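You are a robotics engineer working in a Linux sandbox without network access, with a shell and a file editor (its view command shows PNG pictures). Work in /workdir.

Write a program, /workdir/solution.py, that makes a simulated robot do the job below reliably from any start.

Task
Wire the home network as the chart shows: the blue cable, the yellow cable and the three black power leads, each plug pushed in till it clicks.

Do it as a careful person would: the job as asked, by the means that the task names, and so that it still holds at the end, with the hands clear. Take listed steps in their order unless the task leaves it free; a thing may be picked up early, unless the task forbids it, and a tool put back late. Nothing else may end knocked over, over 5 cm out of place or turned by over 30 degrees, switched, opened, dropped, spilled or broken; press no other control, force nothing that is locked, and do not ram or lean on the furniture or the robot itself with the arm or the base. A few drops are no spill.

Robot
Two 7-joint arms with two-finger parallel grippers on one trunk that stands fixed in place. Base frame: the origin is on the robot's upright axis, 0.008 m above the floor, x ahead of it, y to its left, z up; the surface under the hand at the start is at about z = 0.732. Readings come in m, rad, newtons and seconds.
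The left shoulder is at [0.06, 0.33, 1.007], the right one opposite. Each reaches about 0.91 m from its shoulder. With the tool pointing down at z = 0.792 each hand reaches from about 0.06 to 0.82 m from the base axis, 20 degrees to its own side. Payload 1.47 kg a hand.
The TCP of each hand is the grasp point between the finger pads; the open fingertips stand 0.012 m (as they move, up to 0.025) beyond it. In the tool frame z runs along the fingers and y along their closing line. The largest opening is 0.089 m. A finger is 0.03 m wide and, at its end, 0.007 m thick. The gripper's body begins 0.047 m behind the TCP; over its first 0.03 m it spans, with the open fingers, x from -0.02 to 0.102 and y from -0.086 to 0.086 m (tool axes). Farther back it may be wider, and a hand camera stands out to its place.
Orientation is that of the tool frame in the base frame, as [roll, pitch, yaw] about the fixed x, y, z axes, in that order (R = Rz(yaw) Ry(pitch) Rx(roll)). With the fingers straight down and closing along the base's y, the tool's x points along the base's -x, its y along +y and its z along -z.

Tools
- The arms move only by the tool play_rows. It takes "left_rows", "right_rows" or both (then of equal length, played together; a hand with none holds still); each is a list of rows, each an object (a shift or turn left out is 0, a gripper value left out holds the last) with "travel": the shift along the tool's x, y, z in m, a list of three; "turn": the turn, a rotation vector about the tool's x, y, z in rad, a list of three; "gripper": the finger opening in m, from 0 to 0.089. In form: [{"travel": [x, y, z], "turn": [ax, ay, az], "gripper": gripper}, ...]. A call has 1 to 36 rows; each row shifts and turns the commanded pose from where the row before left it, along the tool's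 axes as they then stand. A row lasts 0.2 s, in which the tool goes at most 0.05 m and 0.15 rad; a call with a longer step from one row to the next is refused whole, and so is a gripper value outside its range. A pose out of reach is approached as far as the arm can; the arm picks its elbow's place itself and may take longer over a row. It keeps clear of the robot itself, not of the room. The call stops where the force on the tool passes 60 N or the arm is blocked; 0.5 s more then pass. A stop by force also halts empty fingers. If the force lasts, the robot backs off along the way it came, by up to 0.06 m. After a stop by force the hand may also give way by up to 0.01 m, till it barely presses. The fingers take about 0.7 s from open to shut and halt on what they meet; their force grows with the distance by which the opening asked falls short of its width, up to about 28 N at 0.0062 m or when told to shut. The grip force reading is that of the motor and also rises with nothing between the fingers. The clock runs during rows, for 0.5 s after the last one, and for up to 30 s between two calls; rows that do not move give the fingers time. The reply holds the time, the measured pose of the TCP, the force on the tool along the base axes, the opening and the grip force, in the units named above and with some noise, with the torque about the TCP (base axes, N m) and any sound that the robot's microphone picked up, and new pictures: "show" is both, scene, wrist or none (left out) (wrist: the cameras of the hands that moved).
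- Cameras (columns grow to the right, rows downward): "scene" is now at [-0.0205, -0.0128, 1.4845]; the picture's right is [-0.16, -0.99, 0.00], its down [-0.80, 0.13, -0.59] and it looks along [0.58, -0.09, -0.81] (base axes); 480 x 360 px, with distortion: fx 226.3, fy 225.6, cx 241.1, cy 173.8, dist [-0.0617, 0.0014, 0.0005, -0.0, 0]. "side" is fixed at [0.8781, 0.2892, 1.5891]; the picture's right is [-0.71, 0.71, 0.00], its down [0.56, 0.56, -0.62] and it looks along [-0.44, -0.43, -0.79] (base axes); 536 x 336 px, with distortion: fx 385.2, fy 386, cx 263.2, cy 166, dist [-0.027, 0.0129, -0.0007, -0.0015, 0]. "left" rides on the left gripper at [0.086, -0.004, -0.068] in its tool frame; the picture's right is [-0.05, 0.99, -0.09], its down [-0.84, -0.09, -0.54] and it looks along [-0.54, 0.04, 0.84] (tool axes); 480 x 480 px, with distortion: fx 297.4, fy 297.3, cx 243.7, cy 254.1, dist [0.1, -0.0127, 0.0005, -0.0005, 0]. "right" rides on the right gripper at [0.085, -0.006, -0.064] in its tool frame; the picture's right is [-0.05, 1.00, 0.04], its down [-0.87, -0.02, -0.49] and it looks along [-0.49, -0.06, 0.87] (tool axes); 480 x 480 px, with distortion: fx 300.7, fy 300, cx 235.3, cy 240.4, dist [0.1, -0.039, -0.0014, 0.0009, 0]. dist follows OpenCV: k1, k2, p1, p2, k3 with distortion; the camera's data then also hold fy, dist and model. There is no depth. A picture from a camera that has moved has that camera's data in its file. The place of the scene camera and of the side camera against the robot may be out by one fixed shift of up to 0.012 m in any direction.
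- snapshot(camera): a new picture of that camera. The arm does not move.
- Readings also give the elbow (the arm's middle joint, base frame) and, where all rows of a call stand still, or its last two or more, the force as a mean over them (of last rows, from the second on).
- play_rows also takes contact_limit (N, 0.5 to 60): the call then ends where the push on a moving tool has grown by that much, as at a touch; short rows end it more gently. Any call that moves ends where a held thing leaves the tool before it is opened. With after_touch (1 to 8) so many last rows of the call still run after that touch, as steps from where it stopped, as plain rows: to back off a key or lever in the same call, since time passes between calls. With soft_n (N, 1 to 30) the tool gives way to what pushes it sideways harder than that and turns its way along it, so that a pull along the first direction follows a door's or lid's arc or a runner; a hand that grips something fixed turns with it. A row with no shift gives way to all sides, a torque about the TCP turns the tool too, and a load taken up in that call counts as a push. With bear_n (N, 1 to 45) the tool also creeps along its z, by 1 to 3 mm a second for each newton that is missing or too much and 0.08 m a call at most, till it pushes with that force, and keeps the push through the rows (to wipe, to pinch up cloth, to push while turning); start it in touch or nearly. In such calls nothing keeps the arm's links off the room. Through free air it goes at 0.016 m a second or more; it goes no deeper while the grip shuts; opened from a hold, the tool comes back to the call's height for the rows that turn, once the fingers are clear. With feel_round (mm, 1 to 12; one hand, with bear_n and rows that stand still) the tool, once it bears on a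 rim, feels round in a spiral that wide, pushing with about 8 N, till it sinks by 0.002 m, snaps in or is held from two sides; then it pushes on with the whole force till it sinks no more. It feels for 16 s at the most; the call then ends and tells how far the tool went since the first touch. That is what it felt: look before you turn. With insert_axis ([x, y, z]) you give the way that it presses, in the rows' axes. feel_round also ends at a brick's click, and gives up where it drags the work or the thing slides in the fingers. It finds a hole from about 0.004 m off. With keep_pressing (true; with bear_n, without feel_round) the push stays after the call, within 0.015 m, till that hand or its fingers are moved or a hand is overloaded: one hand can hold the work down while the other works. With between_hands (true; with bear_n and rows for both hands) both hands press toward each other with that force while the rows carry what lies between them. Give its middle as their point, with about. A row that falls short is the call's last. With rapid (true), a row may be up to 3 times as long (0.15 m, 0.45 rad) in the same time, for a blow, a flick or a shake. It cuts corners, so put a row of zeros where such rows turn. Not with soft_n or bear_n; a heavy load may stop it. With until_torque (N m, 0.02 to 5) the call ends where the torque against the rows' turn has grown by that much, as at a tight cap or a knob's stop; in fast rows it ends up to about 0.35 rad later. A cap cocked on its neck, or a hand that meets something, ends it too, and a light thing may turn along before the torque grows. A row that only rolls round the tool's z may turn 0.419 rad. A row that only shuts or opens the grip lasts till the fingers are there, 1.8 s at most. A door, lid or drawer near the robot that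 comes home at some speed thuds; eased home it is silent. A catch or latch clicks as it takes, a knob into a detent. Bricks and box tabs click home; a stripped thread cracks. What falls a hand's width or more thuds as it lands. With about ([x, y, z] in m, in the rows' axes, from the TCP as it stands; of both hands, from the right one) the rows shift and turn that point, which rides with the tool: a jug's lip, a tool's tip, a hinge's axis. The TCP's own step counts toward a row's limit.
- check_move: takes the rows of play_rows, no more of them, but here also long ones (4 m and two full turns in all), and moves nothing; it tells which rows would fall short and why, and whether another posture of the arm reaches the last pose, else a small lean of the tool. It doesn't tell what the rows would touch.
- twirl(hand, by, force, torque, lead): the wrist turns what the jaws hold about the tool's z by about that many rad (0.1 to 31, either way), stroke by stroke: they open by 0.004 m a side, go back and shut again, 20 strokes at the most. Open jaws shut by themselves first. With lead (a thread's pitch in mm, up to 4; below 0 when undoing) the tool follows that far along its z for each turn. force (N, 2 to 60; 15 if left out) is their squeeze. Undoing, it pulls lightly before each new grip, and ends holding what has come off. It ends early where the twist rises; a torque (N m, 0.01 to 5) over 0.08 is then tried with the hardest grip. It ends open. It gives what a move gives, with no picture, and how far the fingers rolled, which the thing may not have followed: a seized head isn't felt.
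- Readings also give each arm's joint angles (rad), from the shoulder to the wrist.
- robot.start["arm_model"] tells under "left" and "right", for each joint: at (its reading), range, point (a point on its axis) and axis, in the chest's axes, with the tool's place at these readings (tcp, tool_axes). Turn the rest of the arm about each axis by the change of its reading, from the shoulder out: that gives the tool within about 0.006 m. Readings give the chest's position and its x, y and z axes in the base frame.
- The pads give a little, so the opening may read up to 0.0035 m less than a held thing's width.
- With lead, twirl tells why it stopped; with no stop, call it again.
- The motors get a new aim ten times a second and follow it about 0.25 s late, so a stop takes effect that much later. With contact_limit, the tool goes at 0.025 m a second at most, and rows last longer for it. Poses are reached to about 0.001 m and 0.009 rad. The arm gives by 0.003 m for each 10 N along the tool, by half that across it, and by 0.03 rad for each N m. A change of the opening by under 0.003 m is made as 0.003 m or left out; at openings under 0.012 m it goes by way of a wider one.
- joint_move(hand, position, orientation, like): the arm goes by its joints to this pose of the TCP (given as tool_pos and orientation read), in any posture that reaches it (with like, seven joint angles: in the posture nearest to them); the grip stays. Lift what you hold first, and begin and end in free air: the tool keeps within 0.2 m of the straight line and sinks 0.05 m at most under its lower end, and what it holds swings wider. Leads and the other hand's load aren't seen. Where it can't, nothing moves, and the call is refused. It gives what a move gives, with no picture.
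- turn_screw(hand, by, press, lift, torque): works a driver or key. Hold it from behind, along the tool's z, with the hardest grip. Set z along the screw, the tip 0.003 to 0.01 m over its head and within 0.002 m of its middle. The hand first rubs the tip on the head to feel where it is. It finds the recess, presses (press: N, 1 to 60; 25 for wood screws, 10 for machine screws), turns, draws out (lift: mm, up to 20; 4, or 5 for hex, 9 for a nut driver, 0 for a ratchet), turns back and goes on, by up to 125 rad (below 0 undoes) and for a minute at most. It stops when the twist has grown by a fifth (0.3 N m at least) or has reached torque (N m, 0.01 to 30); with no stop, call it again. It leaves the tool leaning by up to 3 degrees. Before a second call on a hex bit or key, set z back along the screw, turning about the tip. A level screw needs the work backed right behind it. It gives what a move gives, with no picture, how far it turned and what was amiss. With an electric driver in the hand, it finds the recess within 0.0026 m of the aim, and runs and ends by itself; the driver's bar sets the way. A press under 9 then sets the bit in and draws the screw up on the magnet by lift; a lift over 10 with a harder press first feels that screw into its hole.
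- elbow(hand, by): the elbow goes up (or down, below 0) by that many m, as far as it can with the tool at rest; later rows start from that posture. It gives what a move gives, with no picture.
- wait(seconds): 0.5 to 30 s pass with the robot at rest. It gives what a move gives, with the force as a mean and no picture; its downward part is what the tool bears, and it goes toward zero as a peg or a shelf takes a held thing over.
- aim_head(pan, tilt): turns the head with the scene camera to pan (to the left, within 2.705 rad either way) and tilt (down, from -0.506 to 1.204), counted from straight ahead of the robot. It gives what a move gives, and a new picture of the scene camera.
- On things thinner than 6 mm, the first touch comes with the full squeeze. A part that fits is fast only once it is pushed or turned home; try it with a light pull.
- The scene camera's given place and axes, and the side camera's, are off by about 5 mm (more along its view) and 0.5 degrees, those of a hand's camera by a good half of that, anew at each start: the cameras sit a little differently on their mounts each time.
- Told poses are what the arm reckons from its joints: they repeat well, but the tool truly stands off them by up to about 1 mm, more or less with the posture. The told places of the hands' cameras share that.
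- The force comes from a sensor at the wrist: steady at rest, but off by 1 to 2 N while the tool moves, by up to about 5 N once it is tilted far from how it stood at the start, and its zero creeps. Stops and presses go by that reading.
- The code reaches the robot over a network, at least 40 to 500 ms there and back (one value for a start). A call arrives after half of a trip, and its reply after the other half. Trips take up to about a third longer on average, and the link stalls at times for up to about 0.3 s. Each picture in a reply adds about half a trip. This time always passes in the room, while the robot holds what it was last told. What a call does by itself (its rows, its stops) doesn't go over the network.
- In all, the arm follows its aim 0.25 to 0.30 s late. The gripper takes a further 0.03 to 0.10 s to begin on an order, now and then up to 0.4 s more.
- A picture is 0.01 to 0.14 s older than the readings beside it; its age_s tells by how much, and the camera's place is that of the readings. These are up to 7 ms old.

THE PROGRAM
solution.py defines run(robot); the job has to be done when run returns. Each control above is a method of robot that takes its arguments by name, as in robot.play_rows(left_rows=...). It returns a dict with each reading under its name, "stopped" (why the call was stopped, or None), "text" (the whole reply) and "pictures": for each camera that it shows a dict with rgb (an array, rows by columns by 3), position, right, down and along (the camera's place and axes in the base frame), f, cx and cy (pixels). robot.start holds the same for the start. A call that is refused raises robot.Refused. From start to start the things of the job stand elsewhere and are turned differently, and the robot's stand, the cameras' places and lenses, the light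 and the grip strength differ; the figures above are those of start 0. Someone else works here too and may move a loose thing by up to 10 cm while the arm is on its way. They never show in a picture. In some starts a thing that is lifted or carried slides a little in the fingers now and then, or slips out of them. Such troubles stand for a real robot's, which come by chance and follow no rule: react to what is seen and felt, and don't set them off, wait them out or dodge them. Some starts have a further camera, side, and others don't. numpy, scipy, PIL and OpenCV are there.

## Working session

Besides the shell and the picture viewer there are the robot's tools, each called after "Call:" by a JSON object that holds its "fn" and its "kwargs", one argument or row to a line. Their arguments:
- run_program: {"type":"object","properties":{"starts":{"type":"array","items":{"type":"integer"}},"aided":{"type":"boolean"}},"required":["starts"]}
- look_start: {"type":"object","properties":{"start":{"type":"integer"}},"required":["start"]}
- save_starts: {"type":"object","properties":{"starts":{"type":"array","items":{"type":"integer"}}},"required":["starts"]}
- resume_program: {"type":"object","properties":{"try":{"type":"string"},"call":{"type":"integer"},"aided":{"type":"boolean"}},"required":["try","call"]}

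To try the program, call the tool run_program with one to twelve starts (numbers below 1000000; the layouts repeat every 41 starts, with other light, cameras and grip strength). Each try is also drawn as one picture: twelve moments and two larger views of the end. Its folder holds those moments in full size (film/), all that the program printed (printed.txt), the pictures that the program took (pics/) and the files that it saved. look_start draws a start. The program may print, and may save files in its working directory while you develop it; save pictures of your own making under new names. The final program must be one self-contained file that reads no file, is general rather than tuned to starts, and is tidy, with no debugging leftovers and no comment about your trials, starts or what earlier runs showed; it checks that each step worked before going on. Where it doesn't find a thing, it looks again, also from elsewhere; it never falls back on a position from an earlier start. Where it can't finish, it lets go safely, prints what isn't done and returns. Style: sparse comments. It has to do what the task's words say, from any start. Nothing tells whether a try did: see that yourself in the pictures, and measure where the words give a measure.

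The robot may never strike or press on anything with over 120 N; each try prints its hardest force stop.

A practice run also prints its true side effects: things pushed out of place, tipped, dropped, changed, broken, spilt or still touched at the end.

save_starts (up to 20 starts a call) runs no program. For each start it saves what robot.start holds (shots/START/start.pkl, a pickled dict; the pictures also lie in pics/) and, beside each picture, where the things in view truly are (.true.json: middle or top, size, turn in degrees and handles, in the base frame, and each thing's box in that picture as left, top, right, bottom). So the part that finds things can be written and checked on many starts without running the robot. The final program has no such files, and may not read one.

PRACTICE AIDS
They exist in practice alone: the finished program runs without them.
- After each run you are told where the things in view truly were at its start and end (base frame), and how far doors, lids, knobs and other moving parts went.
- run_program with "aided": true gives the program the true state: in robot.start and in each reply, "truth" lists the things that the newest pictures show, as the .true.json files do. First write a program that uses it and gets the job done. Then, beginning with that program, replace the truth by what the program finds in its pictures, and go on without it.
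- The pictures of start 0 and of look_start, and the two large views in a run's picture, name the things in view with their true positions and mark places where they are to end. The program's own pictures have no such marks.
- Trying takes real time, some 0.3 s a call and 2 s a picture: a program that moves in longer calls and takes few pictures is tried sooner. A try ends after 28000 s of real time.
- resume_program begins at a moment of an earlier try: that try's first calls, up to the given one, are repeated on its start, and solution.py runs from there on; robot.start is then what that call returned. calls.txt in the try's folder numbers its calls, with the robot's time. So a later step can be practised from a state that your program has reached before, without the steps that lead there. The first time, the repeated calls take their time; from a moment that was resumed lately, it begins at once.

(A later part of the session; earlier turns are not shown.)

View /workdir/v/a.png

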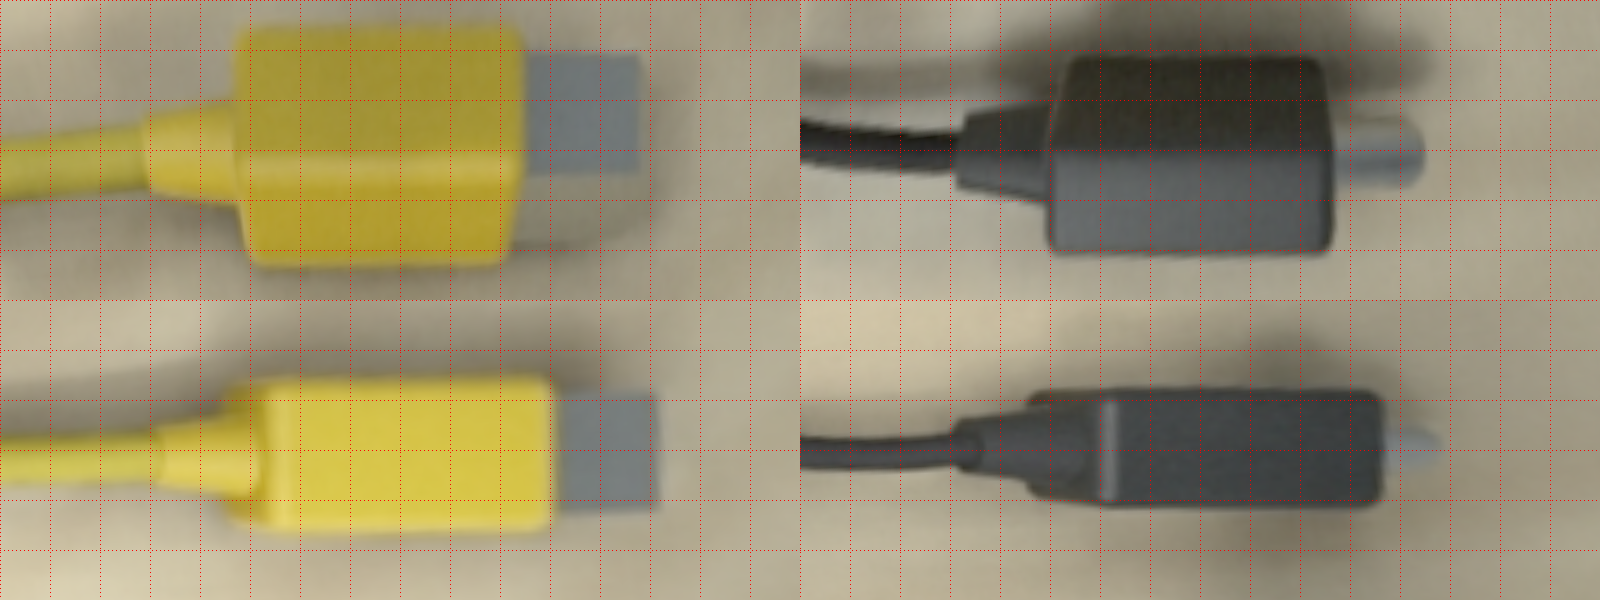

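Call:
{"fn": "run_program", "kwargs": {
  "starts": [26,12,3],
  "aided": true
}}

```text
start 26: the program ran to its end; ended at 82 s after 30 calls; force stops 1, the hardest at 195 N; side effects: none; picture: runs/008_start26/film.png
truly, at the start (base frame, m): blue network cable middle [0.431, -0.127, 0.734]; blue network plug middle [0.38, 0.168, 0.737], turned 8.0 degrees; blue network plug middle [0.48, -0.418, 0.737], turned -154.0 degrees; yellow network cable middle [0.43, 0.074, 0.733]; yellow network plug middle [0.454, 0.295, 0.737], turned -19.0 degrees; yellow network plug middle [0.41, -0.149, 0.737], turned 173.0 degrees; black power lead middle [0.474, 0.065, 0.735]; black power plug middle [0.498, 0.33, 0.736], turned 21.0 degrees; black power plug middle [0.485, -0.173, 0.737], turned 153.0 degrees; black power lead middle [0.541, -0.035, 0.733]; black power plug middle [0.562, 0.231, 0.736], turned -38.0 degrees; black power plug middle [0.463, -0.293, 0.736], turned 152.0 degrees; black power lead middle [0.642, -0.14, 0.733]; black power plug middle [0.677, 0.139, 0.736], turned -5.0 degrees; black power plug middle [0.63, -0.421, 0.736], turned 175.0 degrees
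truly, at the end (base frame, m): blue network cable middle [0.431, -0.127, 0.734]; blue network plug middle [0.38, 0.168, 0.737], turned 8.0 degrees; blue network plug middle [0.48, -0.418, 0.737], turned -154.0 degrees; yellow network cable middle [0.43, 0.074, 0.733]; yellow network plug middle [0.454, 0.295, 0.737], turned -19.0 degrees; yellow network plug middle [0.41, -0.149, 0.737], turned 173.0 degrees; black power lead middle [0.474, 0.065, 0.735]; black power plug middle [0.498, 0.33, 0.736], turned 21.0 degrees; black power plug middle [0.485, -0.173, 0.737], turned 153.0 degrees; black power lead middle [0.541, -0.035, 0.733]; black power plug middle [0.562, 0.231, 0.736], turned -38.0 degrees; black power plug middle [0.463, -0.293, 0.736], turned 152.0 degrees; black power lead middle [0.646, -0.137, 0.733]; black power plug middle [0.68, 0.142, 0.736], turned -1.0 degrees; black power plug middle [0.63, -0.418, 0.736], turned 177.0 degrees
real time 71

start 12: the program ran to its end; ended at 85 s after 35 calls; force stops 0; side effects: none; picture: runs/008_start12/film.png
truly, at the start (base frame, m): blue network cable middle [0.292, -0.1, 0.75]; blue network plug middle [0.27, 0.199, 0.753], turned -12.0 degrees; blue network plug middle [0.385, -0.378, 0.753], turned -141.0 degrees; yellow network cable middle [0.386, -0.038, 0.75]; yellow network plug middle [0.349, 0.173, 0.753], turned 18.0 degrees; yellow network plug middle [0.331, -0.243, 0.753], turned 149.0 degrees; black power lead middle [0.44, -0.099, 0.75]; black power plug middle [0.41, 0.129, 0.753], turned -3.0 degrees; black power plug middle [0.433, -0.355, 0.753], turned -172.0 degrees; black power lead middle [0.461, 0.103, 0.749]; black power plug middle [0.361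, 0.366, 0.753], turned 21.0 degrees; black power plug middle [0.579, -0.152, 0.753], turned -148.0 degrees; black power lead middle [0.507, 0.009, 0.749]; black power plug middle [0.42, 0.275, 0.753], turned 19.0 degrees; black power plug middle [0.586, -0.256, 0.753], turned -153.0 degrees
truly, at the end (base frame, m): blue network cable middle [0.292, -0.1, 0.75]; blue network plug middle [0.27, 0.199, 0.753], turned -12.0 degrees; blue network plug middle [0.385, -0.378, 0.753], turned -141.0 degrees; yellow network cable middle [0.386, -0.038, 0.75]; yellow network plug middle [0.349, 0.173, 0.753], turned 18.0 degrees; yellow network plug middle [0.331, -0.243, 0.753], turned 149.0 degrees; black power lead middle [0.44, -0.099, 0.75]; black power plug middle [0.41, 0.129, 0.753], turned -3.0 degrees; black power plug middle [0.433, -0.355, 0.753], turned -172.0 degrees; black power lead middle [0.452, 0.101, 0.75]; black power plug middle [0.359, 0.364, 0.753], turned 3.0 degrees; black power plug middle [0.578, -0.151, 0.753], turned -148.0 degrees; black power lead middle [0.487, 0.085, 0.756]; black power plug middle [0.522, 0.314, 0.791], turned -84.0 degrees; black power plug middle [0.567, -0.18, 0.753], turned -160.0 degrees
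real time 141

start 3: the program ran to its end; ended at 82 s after 30 calls; force stops 0; side effects: none; picture: runs/008_start3/film.png
truly, at the start (base frame, m): blue network cable middle [0.311, -0.012, 0.754]; blue network plug middle [0.317, 0.288, 0.756], turned 4.0 degrees; blue network plug middle [0.264, -0.308, 0.756], turned 166.0 degrees; yellow network cable middle [0.299, -0.103, 0.754]; yellow network plug middle [0.255, 0.113, 0.756], turned 17.0 degrees; yellow network plug middle [0.328, -0.322, 0.756], turned -171.0 degrees; black power lead middle [0.388, -0.227, 0.752]; black power plug middle [0.373, 0.043, 0.755], turned 5.0 degrees; black power plug middle [0.429, -0.466, 0.755], turned -120.0 degrees; black power lead middle [0.463, -0.217, 0.752]; black power plug middle [0.406, 0.053, 0.755], turned 28.0 degrees; black power plug middle [0.494, -0.492, 0.755], turned -151.0 degrees; black power lead middle [0.491, -0.042, 0.752]; black power plug middle [0.519, 0.232, 0.755], turned 4.0 degrees; black power plug middle [0.524, -0.316, 0.755], turned -175.0 degrees; wiring chart middle [0.768, -0.001, 0.874], turned -89.0 degrees
truly, at the end (base frame, m): blue network cable middle [0.311, -0.012, 0.754]; blue network plug middle [0.317, 0.288, 0.756], turned 4.0 degrees; blue network plug middle [0.264, -0.308, 0.756], turned 166.0 degrees; yellow network cable middle [0.299, -0.103, 0.754]; yellow network plug middle [0.255, 0.113, 0.756], turned 17.0 degrees; yellow network plug middle [0.328, -0.322, 0.756], turned -171.0 degrees; black power lead middle [0.388, -0.227, 0.752]; black power plug middle [0.373, 0.043, 0.755], turned 5.0 degrees; black power plug middle [0.429, -0.466, 0.755], turned -120.0 degrees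; black power lead middle [0.463, -0.217, 0.752]; black power plug middle [0.406, 0.053, 0.755], turned 28.0 degrees; black power plug middle [0.494, -0.492, 0.755], turned -151.0 degrees; black power lead middle [0.49, -0.04, 0.752]; black power plug middle [0.516, 0.236, 0.755], turned -2.0 degrees; black power plug middle [0.524, -0.316, 0.755], turned -175.0 degrees
real time 75
```

```bash
cd /workdir; for n in 26 12 3; do grep -v "\[array" runs/008_start$n/dbg.txt | tail -n +5 | sed 's/stopped in row//;s/(left hand)//;s/the force on the tool changed by as much.*as/F/' | cut -c1-170; done
```

```text
[c5 t13 r14] [59.9 91.9 43.9 43.7 45.7 94.9 47.8 47.9 95.6 45.7 39.6 40. ]
[c5 t13 r14] [ 0.1  0.2 -0.2 -0.2 -0.3 -0.   0.1  0.4  0.4 -0.1  0.  -0.2 -0.1]
[c5 t13 r14] [44.7 44.8 44.5 44.6 45.2 45.1 45.  44.5 44.4 45.1 45.1 44.9 44.5]
[c6 t16 r16] plug [0.677 0.139 0.736] 0.009884143490828508
[c8 t22 r23]    now [0.68, 0.142, 0.736] -1.0 90 [0.73, 0.742]
[c8 t22 r23] tip 0.016805263157894795
[c10 t25 r25] 0.0195 [0.2, -0.3, 0.5]
[c10 t25 r25]    now [0.68, 0.142, 0.736] -1.0 90 [0.73, 0.742]
[c11 t27 r27]    now [0.68, 0.142, 0.736] -1.0 90 [0.73, 0.742]
[c13 t29 r29]    now [0.68, 0.142, 0.736] -1.0 90 [0.73, 0.742]
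[c16 t36 r35] 0.0
[c16 t36 r35]    now [0.68, 0.142, 0.736] -1.0 90 [0.73, 0.742]
[c17 t40 r38]    now [0.562, 0.231, 0.736] -38.0 90 [0.73, 0.742]
[c18 t46 r42] push5  [-0.6, 0.2, 0.0] [-2.87, 0.27, 2.8] [17.9 -0.9 -0.7  0.9 -3.   1.6]
[c18 t46 r42]    now [0.562, 0.231, 0.736] -38.0 90 [0.73, 0.742]
[c19 t47 r43] push12  [-0.6, 0.1, 0.1] [-2.87, 0.27, 2.8] [16.6 -0.9  0.3  1.9  6.   1.6]
[c19 t47 r43]    now [0.562, 0.231, 0.736] -38.0 90 [0.73, 0.742]
[c20 t48 r44] push20  [-0.5, 0.4, 0.2] [-2.87, 0.27, 2.8] [16.7 -1.7 -0.8 -7.7 -3.  -6.5]
[c20 t48 r44]    now [0.562, 0.231, 0.736] -38.0 90 [0.73, 0.742]
[c21 t49 r46] push35  [-0.8, 0.2, -0.1] [-2.87, 0.27, 2.8] [17.  -1.7  0.1  0.9  6.   1.6]
[c21 t49 r46]    now [0.562, 0.231, 0.736] -38.0 90 [0.73, 0.742]
[c22 t54 r48] pull4  [-0.4, 0.2, 0.1] [-2.87, 0.27, 2.8] [ 2.6 -0.2  0.8  0.9  6.   1.6]
[c22 t54 r48]    now [0.562, 0.231, 0.736] -38.0 90 [0.73, 0.742]
[c24 t58 r52] offpush  [-0.6, 0.5, -0.3] [-2.87, 0.27, 2.8] [18.   0.2  0.8  0.9 -3.   1.6]
[c24 t58 r52]    now [0.562, 0.231, 0.736] -38.0 90 [0.73, 0.742]
[c25 t62 r55] pull4  [0.0, 0.3, -0.2] [-2.87, 0.27, 2.8] [ 2.9  1.4  1.   0.9 -3.   1.6]
[c25 t62 r55]    now [0.562, 0.231, 0.736] -38.0 90 [0.73, 0.742]
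[c27 t76 r66] feel  [-0.6, 0.1, -0.2] [-0.5, 0.29, -0.21] [76.3 -2.3 -1.8  1.1  6.  -7.4]
[c27 t76 r66]    now [0.68, 0.142, 0.736] -1.0 90 [0.73, 0.742]
[c29 t78 r69]    now [0.562, 0.231, 0.736] -38.0 90 [0.73, 0.742]
[c5 t13 r14] [59.9 91.5 44.  43.8 45.8 95.  47.5 47.4 95.  45.7 40.1 39.9]
[c5 t13 r14] [ 0.   0.5  0.4 -0.   0.2  0.1 -1.1 -1.  -0.9  0.1  0.8  0.3  0.4]
[c5 t13 r14] [43.3 42.9 42.5 42.9 42.9 43.  43.6 43.5 43.7 42.7 42.6 42.7 42.7]
[c6 t16 r17] plug [0.42  0.275 0.753] 0.12030849817162936
[c8 t22 r24]    now [0.42, 0.274, 0.753] 19.0 90 [0.747, 0.759]
[c8 t22 r24] tip 0.009705263157894689
[c10 t25 r28] 0.0196 [-1.6, -0.8, 7.9]
[c10 t25 r28]    now [0.421, 0.277, 0.752] 20.0 90 [0.746, 0.758]
[c11 t27 r34]    now [0.387, 0.275, 0.753] 22.0 90 [0.747, 0.759]
[c13 t30 r36]    now [0.387, 0.275, 0.753] 22.0 90 [0.747, 0.759]
[c16 t37 r44] 0.0124
[c16 t37 r44]    now [0.387, 0.275, 0.753] 22.0 90 [0.747, 0.759]
[c17 t42 r61]    now [0.509, 0.311, 0.789] -84.0 90 [0.783, 0.795]
[c18 t44 r66] push5  7 : F w [-0.1, 0.3, 1.5] [0.01, 0.1, 0.55] [ 0.1  0.5 -0.2  4.5 -1.   0.4]
[c18 t44 r66]    now [0.514, 0.313, 0.79] -84.0 91 [0.783, 0.797]
[c19 t47 r72] push12  10 : F  [1.2, 0.5, -0.4] [0.01, 0.1, 0.55] [ 4.2  1.2  0.1 -3.7 -8.  -0.4]
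[c19 t47 r72]    now [0.518, 0.314, 0.79] -84.0 91 [0.784, 0.797]
[c20 t50 r78] HEARD snap
[c20 t50 r78] push20  14 : F  [0.2, 0.7, 0.2] [0.01, 0.1, 0.55] [ 9.2  1.1 -0.1  4.5 -8.   5.5]
[c20 t50 r78]    now [0.522, 0.314, 0.79] -84.0 91 [0.784, 0.797]
[c21 t51 r80] pull4  4 : F w [0.3, 0.2, 0.2] [0.01, 0.1, 0.55] [ 9.1  1.2 -0.2  4.1 -7.   3.5]
[c21 t51 r80]    now [0.522, 0.314, 0.79] -84.0 91 [0.784, 0.797]
[c22 t53 r83] pull8  5 : F w [0.4, 0.2, 0.4] [0.01, 0.1, 0.55] [ 9.1  1.2 -0.1  4.5 -7.   5.5]
[c22 t53 r83]    now [0.522, 0.314, 0.79] -84.0 91 [0.784, 0.797]
[c23 t55 r87] pull14  8 : F w [0.8, -0.1, 0.2] [0.01, 0.1, 0.55] [ 8.8  1.1 -0.2  5.1 -4.   3.5]
[c23 t55 r87]    now [0.522, 0.314, 0.79] -84.0 91 [0.784, 0.797]
[c24 t59 r95] HEARD pop
[c24 t59 r95] pull25  [0.2, -0.1, -0.4] [0.01, 0.1, 0.55] [-5.9 -0.1 -0.3  5.1 -4.   3.5]
[c24 t59 r95]    now [0.507, 0.313, 0.79] -84.0 91 [0.783, 0.796]
[c26 t64 r105] HEARD snap
[c26 t64 r105] offpush  [-19.0, -4.1, 8.5] [0.01, 0.1, 0.55] [  8.9   2.2   0.4 -10.8 -15.   -6.5]
[c26 t64 r105]    now [0.522, 0.314, 0.791] -85.0 90 [0.784, 0.797]
[c27 t67 r110] pull4  13 : F  [0.0, -2.5, -0.8] [0.01, 0.1, 0.55] [  8.5   2.2   0.  -10.9   1.   -6.5]
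[c27 t67 r110]    now [0.522, 0.314, 0.79] -85.0 91 [0.784, 0.797]
[c28 t69 r112] pull8  5 : F w [0.3, -2.5, -1.2] [0.01, 0.1, 0.55] [  8.4   2.3  -0.1 -12.7   4.  -10.4]
[c28 t69 r112]    now [0.522, 0.314, 0.79] -85.0 91 [0.784, 0.797]
[c29 t70 r115] pull14  6 : F w [1.2, -2.8, -1.6] [0.01, 0.1, 0.55] [  8.5   1.7  -0.2 -11.    8.   -6.5]
[c29 t70 r115]    now [0.522, 0.314, 0.79] -85.0 91 [0.783, 0.797]
[c30 t75 r124] HEARD pop
[c30 t75 r124] pull25  [0.3, 0.2, -0.3] [0.01, 0.1, 0.55] [-6.4  1.7  0.3 -1.9 -1.  -6.5]
[c30 t75 r124]    now [0.507, 0.314, 0.79] -84.0 91 [0.784, 0.797]
[c32 t80 r136] HEARD snap
[c32 t80 r136] feel  3 : it sank and bears again, or is held from two  [-2.8, 0.1, 1.1] [-10.55, -1.3, 2.17] [ 10.1   1.3   0.4  -2.5 -39.    6.5]
[c32 t80 r136]    now [0.522, 0.314, 0.791] -84.0 90 [0.784, 0.797]
[c34 t82 r139]    now [0.522, 0.314, 0.791] -84.0 90 [0.784, 0.797]
[c5 t13 r14] [58.9 92.2 43.5 43.5 45.3 96.3 47.9 47.9 95.9 45.5 39.9 39.8]
[c5 t13 r14] [-0.1 -0.3 -0.2 -0.2 -0.5 -0.4  1.4  1.   1.2 -0.8 -0.2 -0.5 -0.5]
[c5 t13 r14] [46.3 46.6 45.8 45.9 46.1 46.2 44.  44.1 44.  44.7 44.5 44.7 44.6]
[c6 t16 r17] plug [0.519 0.232 0.755] 0.01704238924751363
[c8 t23 r24]    now [0.52, 0.233, 0.755] 1.0 90 [0.749, 0.761]
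[c8 t23 r24] tip 0.01070526315789469
[c10 t26 r29] 0.0204 [-0.7, -0.8, 5.3]
[c10 t26 r29]    now [0.52, 0.234, 0.755] -1.0 90 [0.749, 0.761]
[c11 t29 r32]    now [0.516, 0.236, 0.755] -2.0 90 [0.749, 0.761]
[c13 t31 r34]    now [0.516, 0.236, 0.755] -2.0 90 [0.749, 0.761]
[c16 t37 r39] 0.0
[c16 t37 r39]    now [0.516, 0.236, 0.755] -2.0 90 [0.749, 0.761]
[c17 t41 r42]    now [0.516, 0.236, 0.755] -2.0 90 [0.749, 0.761]
[c18 t46 r46] push5  [-0.2, 0.0, 0.0] [-0.74, 0.23, 0.27] [17.5  0.1  0.5 -2.1  1.  -0.4]
[c18 t46 r46]    now [0.516, 0.236, 0.755] -2.0 90 [0.749, 0.761]
[c19 t48 r47] push12  [-0.1, 0.2, 0.0] [-0.74, 0.23, 0.27] [17.3  0.2 -0.5  7.1  3.   0.6]
[c19 t48 r47]    now [0.516, 0.236, 0.755] -2.0 90 [0.749, 0.761]
[c20 t49 r48] push20  [0.0, -0.1, 0.4] [-0.74, 0.23, 0.27] [16.2  0.1 -0.4 -1.7 -8.   1.6]
[c20 t49 r48]    now [0.516, 0.236, 0.755] -2.0 90 [0.749, 0.761]
[c21 t50 r50] push35  [0.2, 0.1, 0.0] [-0.74, 0.23, 0.27] [17.4  0.2  0.6 -2.1  2.  -0.6]
[c21 t50 r50]    now [0.516, 0.236, 0.755] -2.0 90 [0.749, 0.761]
[c22 t54 r53] pull4  [-0.1, 0.5, 0.0] [-0.74, 0.23, 0.27] [ 2.3 -0.2  0.9 -2.1  2.  -0.6]
[c22 t54 r53]    now [0.516, 0.236, 0.755] -2.0 90 [0.749, 0.761]
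[c24 t58 r56] offpush  [-0.6, -0.1, 0.1] [-0.74, 0.23, 0.27] [16.1  2.1  1.6  7.1  1.   0.4]
[c24 t58 r56]    now [0.516, 0.236, 0.755] -2.0 90 [0.749, 0.761]
[c25 t63 r59] pull4  [-0.3, -0.1, 0.0] [-0.74, 0.23, 0.27] [1.7 1.9 1.8 7.1 1.  0.4]
[c25 t63 r59]    now [0.516, 0.236, 0.755] -2.0 90 [0.749, 0.761]
[c27 t76 r70] feel  [-0.2, -0.1, -0.1] [-0.07, -0.1, 0.06] [76.1  3.1 -1.9 -2.1  1.  -0.6]
[c27 t76 r70]    now [0.516, 0.236, 0.755] -2.0 90 [0.749, 0.761]
[c29 t79 r72]    now [0.516, 0.236, 0.755] -2.0 90 [0.749, 0.761]
```

```bash
cd /workdir; ls; ls dev runs; cat dev/mk.sh; cat dev/p1_cam.py
```

```text
dev
pics
runs
shots
solution.py
start0
v
dev:
base.py
mk.sh
p1_cam.py
p2_row.py
p5_arms.py
rows.pkl
src.py
t_dev.py
t_fing.py
t_row.py
t_row2.py
util.py
wrap.py
x1.py
x2.py

runs:
004_start0
005_start0
006_start19
006_start25
006_start26
006_start4
007_start10
007_start26
007_start4
008_start12
008_start26
008_start3
cd /workdir/dev; cat p[0-9]_*.py > src.py
"""Wires the home network as its chart shows."""
import itertools
from dataclasses import dataclass, field

import cv2
import numpy as np
from scipy import ndimage
from scipy.optimize import least_squares
from scipy.spatial.transform import Rotation

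HANDS = ('left', 'right')
SIDE = {'left': 1, 'right': -1}
UP = np.array([0.0, 0.0, 1.0])
FINGERS_DOWN = np.diag([-1.0, 1.0, -1.0])
OPEN = 0.089


# ---------------------------------------------------------------- geometry

def unit(v):
    return v / (np.linalg.norm(v, axis=-1, keepdims=True) + 1e-12)


def wrap(a):
    return (a + np.pi) % (2 * np.pi) - np.pi


def heading(yaw):
    return np.stack([np.cos(yaw), np.sin(yaw), np.zeros_like(yaw)], -1)


def tool_axes(yaw, tilt=0.0, lean=0.0):
    """Fingers down, pointing by tilt toward the heading yaw and by lean to its left; the camera is behind them."""
    return Rotation.from_euler('ZXY', [yaw, lean, -tilt]).as_matrix() @ FINGERS_DOWN


def stance(point, yaw, tilt=0.0, lean=0.0, of=(0, 0, 0)):
    """The hand's x, y, z, yaw, tilt, lean that put the tool frame's point `of` at `point`."""
    return np.r_[point - tool_axes(yaw, tilt, lean) @ np.array(of, float), yaw, tilt, lean]


def tool_pose(reading, hand):
    return (np.array(reading[hand + '_tool_pos'], float),
            Rotation.from_euler('xyz', reading[hand + '_orientation']).as_matrix())


def tip_reach(opening):
    return np.interp(opening, [0, 0.015, 0.026, 0.045, 0.07, OPEN], [0.0243, 0.0248, 0.0245, 0.0233, 0.0185, 0.012])


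def span(reach, step):
    n = int(round(reach / step))
    return np.arange(-n, n + 1) * step


def lattice(*axes):
    return np.stack(np.meshgrid(*axes, indexing='ij'), -1).reshape(-1, len(axes))


def climb(score, start, steps, rounds):
    """Maximises score, which rates many parameter rows at once, on ever finer grids."""
    best, steps = np.array(start, float), np.array(steps, float)
    moves = lattice(*[[0, -1, 1] if s else [0] for s in steps])
    value = -np.inf
    for _ in range(rounds):
        for _ in range(6):
            values = score(best + moves * steps)
            k = int(values.argmax())
            best, value = best + moves[k] * steps, float(values[k])
            if k == 0:
                break
        steps = steps / 2
    return best, value


def placed(points, poses):
    """Points under poses given as rows of x, y, z, yaw."""
    c, s = np.cos(poses[:, 3:4]), np.sin(poses[:, 3:4])
    x, y, z = np.moveaxis(points, -1, 0)
    return np.stack([poses[:, :1] + c * x - s * y, poses[:, 1:2] + s * x + c * y, poses[:, 2:3] + z], -1)


def disc(radius):
    r = span(np.floor(radius), 1)
    return (np.hypot(r[:, None], r[None]) <= radius).astype(np.uint8)


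def blur(image, sigma):
    return cv2.GaussianBlur(image, (0, 0), sigma)


# ---------------------------------------------------------------- cameras

def read_pixels(image, uv, outside=0.0):
    uv = np.asarray(uv, np.float32)
    flat = uv.reshape(-1, 2)
    rows = np.pad(flat, ((0, -len(flat) % 1024), (0, 0))).reshape(-1, 1024, 2)
    got = cv2.remap(image, rows, None, cv2.INTER_LINEAR, borderValue=(outside,) * 4)
    return got.reshape((-1,) + image.shape[2:])[:len(flat)].reshape(uv.shape[:-1] + image.shape[2:])


class View:
    """A hand camera's picture. shift corrects the camera's told place, in tool axes."""

    def __init__(self, reading, hand, shift=(0, 0, 0)):
        picture = reading['pictures'][hand]
        self.hand = hand
        self.tcp, self.tool = tool_pose(reading, hand)
        self.opening = reading[hand + '_grip_width']
        self.rgb = np.asarray(picture['rgb'], np.float32)
        self.grey = self.rgb.mean(2)
        self.eye = np.array(picture['position'], float) + self.tool @ np.array(shift, float)
        u, _, vt = np.linalg.svd(np.array([picture[k] for k in ('right', 'down', 'along')], float))
        self.axes = u @ vt
        self.focal = picture['f'], picture.get('fy', picture['f'])
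        self.centre = picture['cx'], picture['cy']
        self.dist = [float(k) for k in picture.get('dist', np.zeros(5))]
        self.clear = self._beside_fingers()

    def pixel(self, points):
        c = (np.asarray(points) - self.eye) @ self.axes.T
        depth = np.maximum(c[..., 2], 0.002)
        x, y = c[..., 0] / depth, c[..., 1] / depth
        shrink = np.minimum(1, 1.6 / np.maximum(np.hypot(x, y), 1e-6))
        x, y = x * shrink, y * shrink
        r = x * x + y * y
        k1, k2, p1, p2, k3 = self.dist
        gain = 1 + r * (k1 + r * (k2 + r * k3))
        u = (x * gain + 2 * p1 * x * y + p2 * (r + 2 * x * x)) / shrink
        v = (y * gain + 2 * p2 * x * y + p1 * (r + 2 * y * y)) / shrink
        return np.stack([self.focal[0] * u + self.centre[0], self.focal[1] * v + self.centre[1]], -1)

    def _beside_fingers(self):
        mask = np.ones(self.grey.shape, np.uint8)
        y, z = self.opening / 2, tip_reach(self.opening)
        for side in (1, -1):
            for box in (([-0.0175, 0.0175], [y - 0.001, y + 0.010], [z - 0.04, z + 0.001]),
                        ([-0.0185, 0.0185], [y + 0.001, y + 0.017], [z - 0.04, z - 0.011]),
                        ([-0.02, 0.02], [y - 0.004, y + 0.03], [z - 0.055, z - 0.036]),
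                        ([-0.02, 0.02], [0.0, 0.09], [z - 0.085, z - 0.055])):
                corners = np.clip(self.pixel((lattice(*box) * [1, side, 1]) @ self.tool.T + self.tcp), -2e4, 2e4)
                cv2.fillConvexPoly(mask, cv2.convexHull(corners.astype(np.int32)), 0)
        return mask.astype(bool)

    def masked(self, image):
        clear = self.clear if image.ndim == 2 else self.clear[..., None]
        return np.where(clear, image, np.nan).astype(np.float32)

    def brightness(self, sigma):
        return self.masked(np.log(blur(self.grey, sigma) + 12))

    def at(self, image, points):
        return read_pixels(image, self.pixel(points), np.nan)


def finger_edges(opening):
    """Points on the fingers' outline in the tool frame, with the outline's tangents and outward directions."""
    y, z = opening / 2, tip_reach(opening)
    edges = (((-0.0152, y, z - 0.02), (-0.0152, y, z - 0.005), (-1, 0, 0), 10),
             ((-0.011, y, z - 0.0005), (0.011, y, z - 0.0005), (0, 0, 1), 14),
             ((0.015, y + 0.003, z - 0.0011), (0.015, y + 0.006, z - 0.0011), (0, 0, 1), 5),
             ((0.015, y + 0.0071, z - 0.015), (0.015, y + 0.0071, z - 0.003), (0, 1, 0), 12))
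    rows = [np.array([p, np.subtract(b, a), out]) * [1, side, 1]
            for side in (1, -1) for a, b, out, n in edges for p in np.linspace(a, b, n)]
    return np.moveaxis(np.array(rows), 1, 0)


def camera_shift(view):
    """How far the camera truly sits from its told place, going by the open fingers; and the fit's quality."""
    points, tangent, outward = finger_edges(view.opening) @ view.tool.T
    points = points + view.tcp
    uv = view.pixel(points)
    normal = unit((view.pixel(points + 0.01 * tangent) - uv)[:, ::-1] * [1, -1])
    normal *= np.sign(((view.pixel(points + 1e-4 * outward) - uv) * normal).sum(1))[:, None]
    light = np.log(blur(view.grey, 1) + 10)
    shifts = lattice(span(0.009, 0.00075), span(0.009, 0.00075), span(0.018, 0.0015)) @ view.axes
    uv = view.pixel(points - shifts[:, None])
    contrast = np.clip(read_pixels(light, uv + 2 * normal) - read_pixels(light, uv - 2 * normal), -0.5, 0.5)
    shift = shifts[contrast.mean(1).argmax()]
    across, soft = span(4, 0.25), blur(view.grey, 0.7)
    for _ in range(2):
        uv = view.pixel(points - shift)
        profile = read_pixels(soft, uv[:, None] + across[:, None] * normal[:, None])
        slope = np.maximum(np.gradient(profile, axis=1), 0) ** 3
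        found = uv + ((slope * across).sum(1) / (slope.sum(1) + 1e-9))[:, None] * normal
        weight = np.clip((profile[:, -1] - profile[:, 0]) / 30, 0, 1)
        fit = least_squares(lambda mm: ((view.pixel(points - mm / 1000) - found) * normal).sum(1) * weight,
                            shift * 1000, loss='cauchy', f_scale=0.4)
        shift = fit.x / 1000
    return shift, float(np.mean((np.abs(fit.fun) < 0.8) & (weight > 0.4)))
```

```bash
cd /workdir/dev; cat p2_row.py p5_arms.py util.py wrap.py
```

```text
# ---------------------------------------------------------------- the row of devices

# Row frame: origin at the first socket, x into the devices, y to the left, z up.
SOCKET_Y = -0.001 * np.array([0, 60, 155, 199, 243, 291, 384, 431, 478, 576, 621, 660, 699])
SOCKET_ROUND = np.array([1, 0, 0, 0, 0, 1, 1, 1, 1, 1, 0, 0, 0], bool)
SOCKET_DEVICE = np.array([0, 0, 1, 1, 1, 1, 2, 2, 2, 3, 3, 3, 3])
DEVICE_Y = -0.001 * np.array([[-30, 98], [127, 316], [356, 506], [552, 723]])
SOCKET_HEIGHT = 0.044
DEVICE_TOP = 0.026


def body_pairs():
    """Pairs of points of which the first looks brighter: the white devices against their surroundings."""
    tv, modem, battery, router = DEVICE_Y
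    pairs = []
    for white, other in ((modem, tv), (router, battery)):
        for y, far in zip(np.linspace(white[0] - 0.015, white[1] + 0.015, 5),
                          np.linspace(other[0] - 0.015, other[1] + 0.015, 5)):
            pairs += [((0, y, 0.012), (-0.002, y, -0.03)), ((0, y, 0.005), (0, far, 0.005)),
                      ((0.03, y, DEVICE_TOP), (0.03, far, DEVICE_TOP))]
        for y, out in ((white[0], 1), (white[1], -1)):
            pairs += [((x, y - out * 0.012, z), (x, y + out * 0.035, z)) for x, z in ((0, 0), (0.03, DEVICE_TOP))]
    pairs += [((-0.03, y, -SOCKET_HEIGHT), (-0.002, y, -0.03)) for y in np.linspace(0.02, -0.71, 14)]
    return np.array(pairs)


def socket_pairs(index, margin):
    """Pairs of points across the rim of a socket's dark hole."""
    if SOCKET_ROUND[index]:
        out = heading(np.arange(12) * np.pi / 6)[:, :2]
        rim = 0.0033 * out
    else:
        out = np.repeat([[1, 0], [-1, 0], [0, 1], [0, -1]], 3, 0)
        rim = (out + out[:, ::-1] * np.tile([-0.6, 0, 0.6], 4)[:, None]) * [0.0066, 0.0049]
    pairs = np.stack([rim + margin * out, rim - margin * out], 1) + [SOCKET_Y[index], 0]
    return np.pad(pairs, ((0, 0), (0, 0), (1, 0)))


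def contrast(views, images, pairs, poses, cap):
    """For each pose and pair: the capped contrast summed over the views, and how many views show it."""
    points = placed(pairs.reshape(-1, 3), poses)
    total, count = 0, 0
    for view, image in zip(views, images):
        values = view.at(image, points)
        step = np.clip(values[:, 0::2] - values[:, 1::2], -cap, cap) / cap
        total, count = total + np.nan_to_num(step), count + np.isfinite(step)
    return total, count


def pair_score(views, sigma, pairs, cap):
    images = [v.brightness(sigma) for v in views]

    def score(poses):
        total, count = contrast(views, images, pairs, poses, cap)
        return (total / np.maximum(count, 1)).mean(1)
    return score


def find_row(views):
    """The row's pose (x, y, z, yaw) from distant views, and how well its sockets match."""
    bodies = pair_score(views, 3.0, body_pairs(), 0.6)
    poses = lattice(np.arange(0.42, 0.9, 0.012), span(0.32, 0.02), [0.785], span(0.42, 0.03))
    poses[:, :3] -= heading(poses[:, 3] + np.pi / 2) * SOCKET_Y[-1] / 2
    values = np.concatenate([bodies(part) for part in np.array_split(poses, 16)])
    holes = pair_score(views, 0.8, np.concatenate([socket_pairs(i, 0.0025) for i in range(len(SOCKET_Y))]), 0.5)

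    def both(p):
        return holes(p) + 0.5 * bodies(p)
    found = []
    for k in np.argsort(-values)[:3]:
        rough, _ = climb(bodies, poses[k], [0.006, 0.01, 0, 0.015], 2)
        near = lattice(span(0.018, 0.003), span(0.024, 0.004), span(0.008, 0.008), span(0.03, 0.01))
        near[:, 0] += near[:, 3] * SOCKET_Y[-1] / 2 - near[:, 2]
        near = rough + near
        for j in np.argsort(-both(near))[:4]:
            found.append(climb(both, near[j], [0.002, 0.002, 0.002, 0.005], 3))
    pose = max(found, key=lambda f: f[1])[0]
    return pose, float(holes(pose[None])[0])


def find_sockets(views, row, device):
    """The places of one device's sockets from close views, and how well each matches."""
    members = np.flatnonzero(SOCKET_DEVICE == device)
    middle = np.array([0, SOCKET_Y[members].mean(), 0])
    whole = pair_score(views, 1.5, np.concatenate([socket_pairs(i, 0.002) for i in members]) - middle, 0.5)
    near = np.r_[placed(middle, row[None])[0, 0], row[3]] + lattice(
        span(0.026, 0.002), span(0.026, 0.002), span(0.008, 0.002), span(0.03, 0.03))
    pose, _ = climb(whole, near[whole(near).argmax()], [0.001, 0.001, 0.001, 0.015], 2)
    places, matches = [], []
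    for i in members:
        own = np.array([0, SOCKET_Y[i], 0])
        guess = np.r_[placed(own - middle, pose[None])[0, 0], pose[3]]
        guess, match = climb(pair_score(views, 1.0, socket_pairs(i, 0.0015) - own, 0.4), guess, [0.001] * 3 + [0], 1)
        guess, _ = climb(pair_score(views, 1.0, socket_pairs(i, 0.0007) - own, 1.5), guess, [0.0006] * 3 + [0], 4)
        places.append(guess[:3])
        matches.append(match)
    return np.array(places), np.array(matches)


# ---------------------------------------------------------------- arms

class Arms:
    """Moves the hands through stances and keeps the latest readings."""

    def __init__(self, robot):
        self.robot = robot
        self.reading = dict(robot.start)
        self.yaw = dict.fromkeys(HANDS, 0.0)
        self.shift = {hand: np.zeros(3) for hand in HANDS}

    def call(self, name, **arguments):
        reply = getattr(self.robot, name)(**arguments)
        kept = {k: v for k, v in self.reading.items() if k.startswith(('left_', 'right_'))}
        self.reading = {**kept, **reply}
        return self.reading

    def stance(self, hand):
        point, axes = tool_pose(self.reading, hand)
        yaw, lean, pitch = Rotation.from_matrix(axes @ FINGERS_DOWN).as_euler('ZXY')
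        return np.r_[point, self.yaw[hand] + wrap(yaw - self.yaw[hand]), -pitch, lean]

    def opening(self, hand):
        return self.reading[hand + '_grip_width']

    def view(self, hand):
        if hand not in (self.reading.get('pictures') or {}):
            self.call('snapshot', camera=hand)
        return View(self.reading, hand, self.shift[hand])

    def rows(self, hand, way, step=0.045, swing=0.135):
        rows, last = [], self.stance(hand)
        for goal in way:
            change = goal - last
            count = max(np.linalg.norm(change[:3]) / step, (np.hypot(*change[3:5]) + abs(change[5])) / swing, 1)
            count *= 1 + abs(np.sin(max(abs(goal[5]), abs(last[5])))) / 2 * (count > 1)
            for here in np.linspace(last, goal, int(np.ceil(count)) + 1)[1:]:
                axes = tool_axes(*last[3:])
                rows.append({'travel': ((here - last)[:3] @ axes).tolist(),
                             'turn': Rotation.from_matrix(axes.T @ tool_axes(*here[3:])).as_rotvec().tolist()})
                last = here
        return rows

    def move(self, ways, step=0.045, grip=None, look=False, **options):
        """Plays each hand's way, all at once. Returns why it was stopped, or None."""
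        rows = {hand: self.rows(hand, way, step) for hand, way in ways.items()}
        count = max(1, max(map(len, rows.values()))) + look
        for hand in rows:
            rows[hand] += [{} for _ in range(count - len(rows[hand]))]
            if grip and hand in grip:
                row, opening = grip[hand]
                rows[hand][min(row, count - 1)]['gripper'] = opening
        for first in range(0, count, 36):
            show = {'show': 'wrist'} if look and first + 36 >= count else {}
            self.call('play_rows', **{h + '_rows': r[first:first + 36] for h, r in rows.items()}, **show, **options)
            if self.reading['stopped']:
                break
        for hand, way in ways.items():
            if way:
                self.yaw[hand] = (self.yaw[hand] + way[-1][3]) / 2
                self.yaw[hand] = self.stance(hand)[3]
        return self.reading['stopped']
import pickle, json, numpy as np, cv2, glob, os
def load(n): return pickle.load(open(f'/workdir/shots/{n}/start.pkl','rb'))
def truth(n):
    out={}
    for f in glob.glob(f'/workdir/shots/{n}/pics/*.true.json'):
        for t in json.load(open(f))['things']:
            out[(t['name'],tuple(t['centre']))]=t
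    return list(out.values())
def save(name,rgb,s=1):
    if s!=1: rgb=cv2.resize(rgb,None,fx=s,fy=s,interpolation=cv2.INTER_CUBIC)
    if rgb.ndim==2: rgb=np.dstack([rgb]*3)
    cv2.imwrite('/workdir/v/'+name+'.png',np.ascontiguousarray(rgb[...,::-1]))
def tile(ims,n):
    h=max(i.shape[0] for i in ims); w=max(i.shape[1] for i in ims)
    r=(len(ims)+n-1)//n
    o=np.zeros((r*h,n*w,3),np.uint8)
    for k,i in enumerate(ims):
        if i.ndim==2: i=np.dstack([i]*3)
        o[k//n*h:k//n*h+i.shape[0],k%n*w:k%n*w+i.shape[1]]=i
    return o
def lab(im,t):
    im=np.ascontiguousarray(im.copy()); cv2.putText(im,str(t),(3,15),0,.5,(255,255,0),1); return im
def rundir(k): return sorted(glob.glob('/workdir/runs/%03d_*'%k))[0]
def log(k): return pickle.load(open(rundir(k)+'/log.pkl','rb'))
def pics(k): return [(t,c,p) for t,n,r in log(k) for c,p in (r.get('pictures') or {}).items()]
class Cam:
    def __init__(s,p):
        s.rgb=p['rgb']; s.o=np.array(p['position'],float)
        R=np.array([p['right'],p['down'],p['along']],float); u,_,vt=np.linalg.svd(R); s.R=u@vt
        s.K=np.array([[p['f'],0,p['cx']],[0,p.get('fy',p['f']),p['cy']],[0,0,1.]]); s.d=np.array(p.get('dist',[0]*5),float)
    def px(s,P):
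        c=(np.asarray(P,float)-s.o)@s.R.T
        z=np.maximum(c[...,2],1e-3); x=c[...,0]/z; y=c[...,1]/z; r=np.minimum(x*x+y*y,2.2)
        k1,k2,p1,p2,k3=s.d; g=1+r*(k1+r*(k2+r*k3))
        u=x*g+2*p1*x*y+p2*(r+2*x*x); v=y*g+p1*(r+2*y*y)+2*p2*x*y
        return np.stack([s.K[0,0]*u+s.K[0,2],s.K[1,1]*v+s.K[1,2]],-1)
    def ray(s,uv):
        n=cv2.undistortPoints(np.array(uv,float).reshape(-1,1,2),s.K,s.d).reshape(-1,2)
        d=np.c_[n,np.ones(len(n))]@s.R; d/=np.linalg.norm(d,axis=1)[:,None]
        return d.reshape(np.shape(uv)[:-1]+(3,))
    def sample(s,P,img=None):
        m=s.px(P).astype(np.float32)
        return cv2.remap(s.rgb if img is None else img,m[...,0],m[...,1],cv2.INTER_CUBIC)
def tri(obs):
    A=np.zeros((3,3)); b=np.zeros(3)
    for c,uv in obs:
        d=c.ray(uv); M=np.eye(3)-np.outer(d,d); A+=M; b+=M@c.o
    P=np.linalg.solve(A,b)
    return P,[np.round(c.px(P)-uv,1) for c,uv in obs]
def grid(o,u,v,us,vs): return np.asarray(o)+np.asarray(us)[None,:,None]*np.asarray(u)+np.asarray(vs)[:,None,None]*np.asarray(v)
from scipy.spatial.transform import Rotation as Rot
def pose(r,h): return np.array(r[h+'_tool_pos']),Rot.from_euler('xyz',r[h+'_orientation']).as_matrix()
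STARTS=[n for n in range(41) if n!=8]
def log2(k):
    d=rundir(k) if isinstance(k,int) else k
    f=open(d+'/log.pks','rb');out=[]
    while 1:
        try: e=pickle.load(f)
        except Exception: return out
        for p in e[2]['pictures'].values(): p['rgb']=cv2.imdecode(p['rgb'],1)
        out.append(e)


import pickle as _pk, time as _tm, traceback as _tb
_run = run
class _Proxy:
    def __init__(s, robot):
        s._r = robot; s.start = robot.start; s.Refused = robot.Refused; s.t0 = _tm.time(); s.n = 0
        s.f = open('log.pks', 'wb'); s._put('start', {}, robot.start)
    def _put(s, name, k, r):
        r = dict(r)
        r['pictures'] = {c: {**p, 'rgb': cv2.imencode('.png', p['rgb'])[1]} for c, p in (r.get('pictures') or {}).items()}
        tag = '/'.join(f.name for f in _tb.extract_stack()[-8:-2] if f.name not in ('call', 'move', 'run', '<module>', 'view'))
        _pk.dump((tag, name, r, k), s.f); s.f.flush()
    def __getattr__(s, name):
        def f(**k):
            r = getattr(s._r, name)(**k); s.n += 1; s._put(name, k, r); s.t = r.get('t', getattr(s, '__dict__').get('t', 0))
            if r.get('heard'): dbg('HEARD', r['heard'])
            return r
        return f
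def dbg(*a):
    with np.printoptions(precision=4, suppress=True, linewidth=200):
        print('[c%d t%.0f r%.0f]' % (_P.n, _P.__dict__.get('t', 0), _tm.time() - _P.t0), *a, flush=True, file=_D)
def run(robot):
    global _P, _D
    _D = open('dbg.txt', 'w'); _P = _Proxy(robot)
    _run(_P)
    print('real time %.0f' % (_tm.time() - _P.t0))
```

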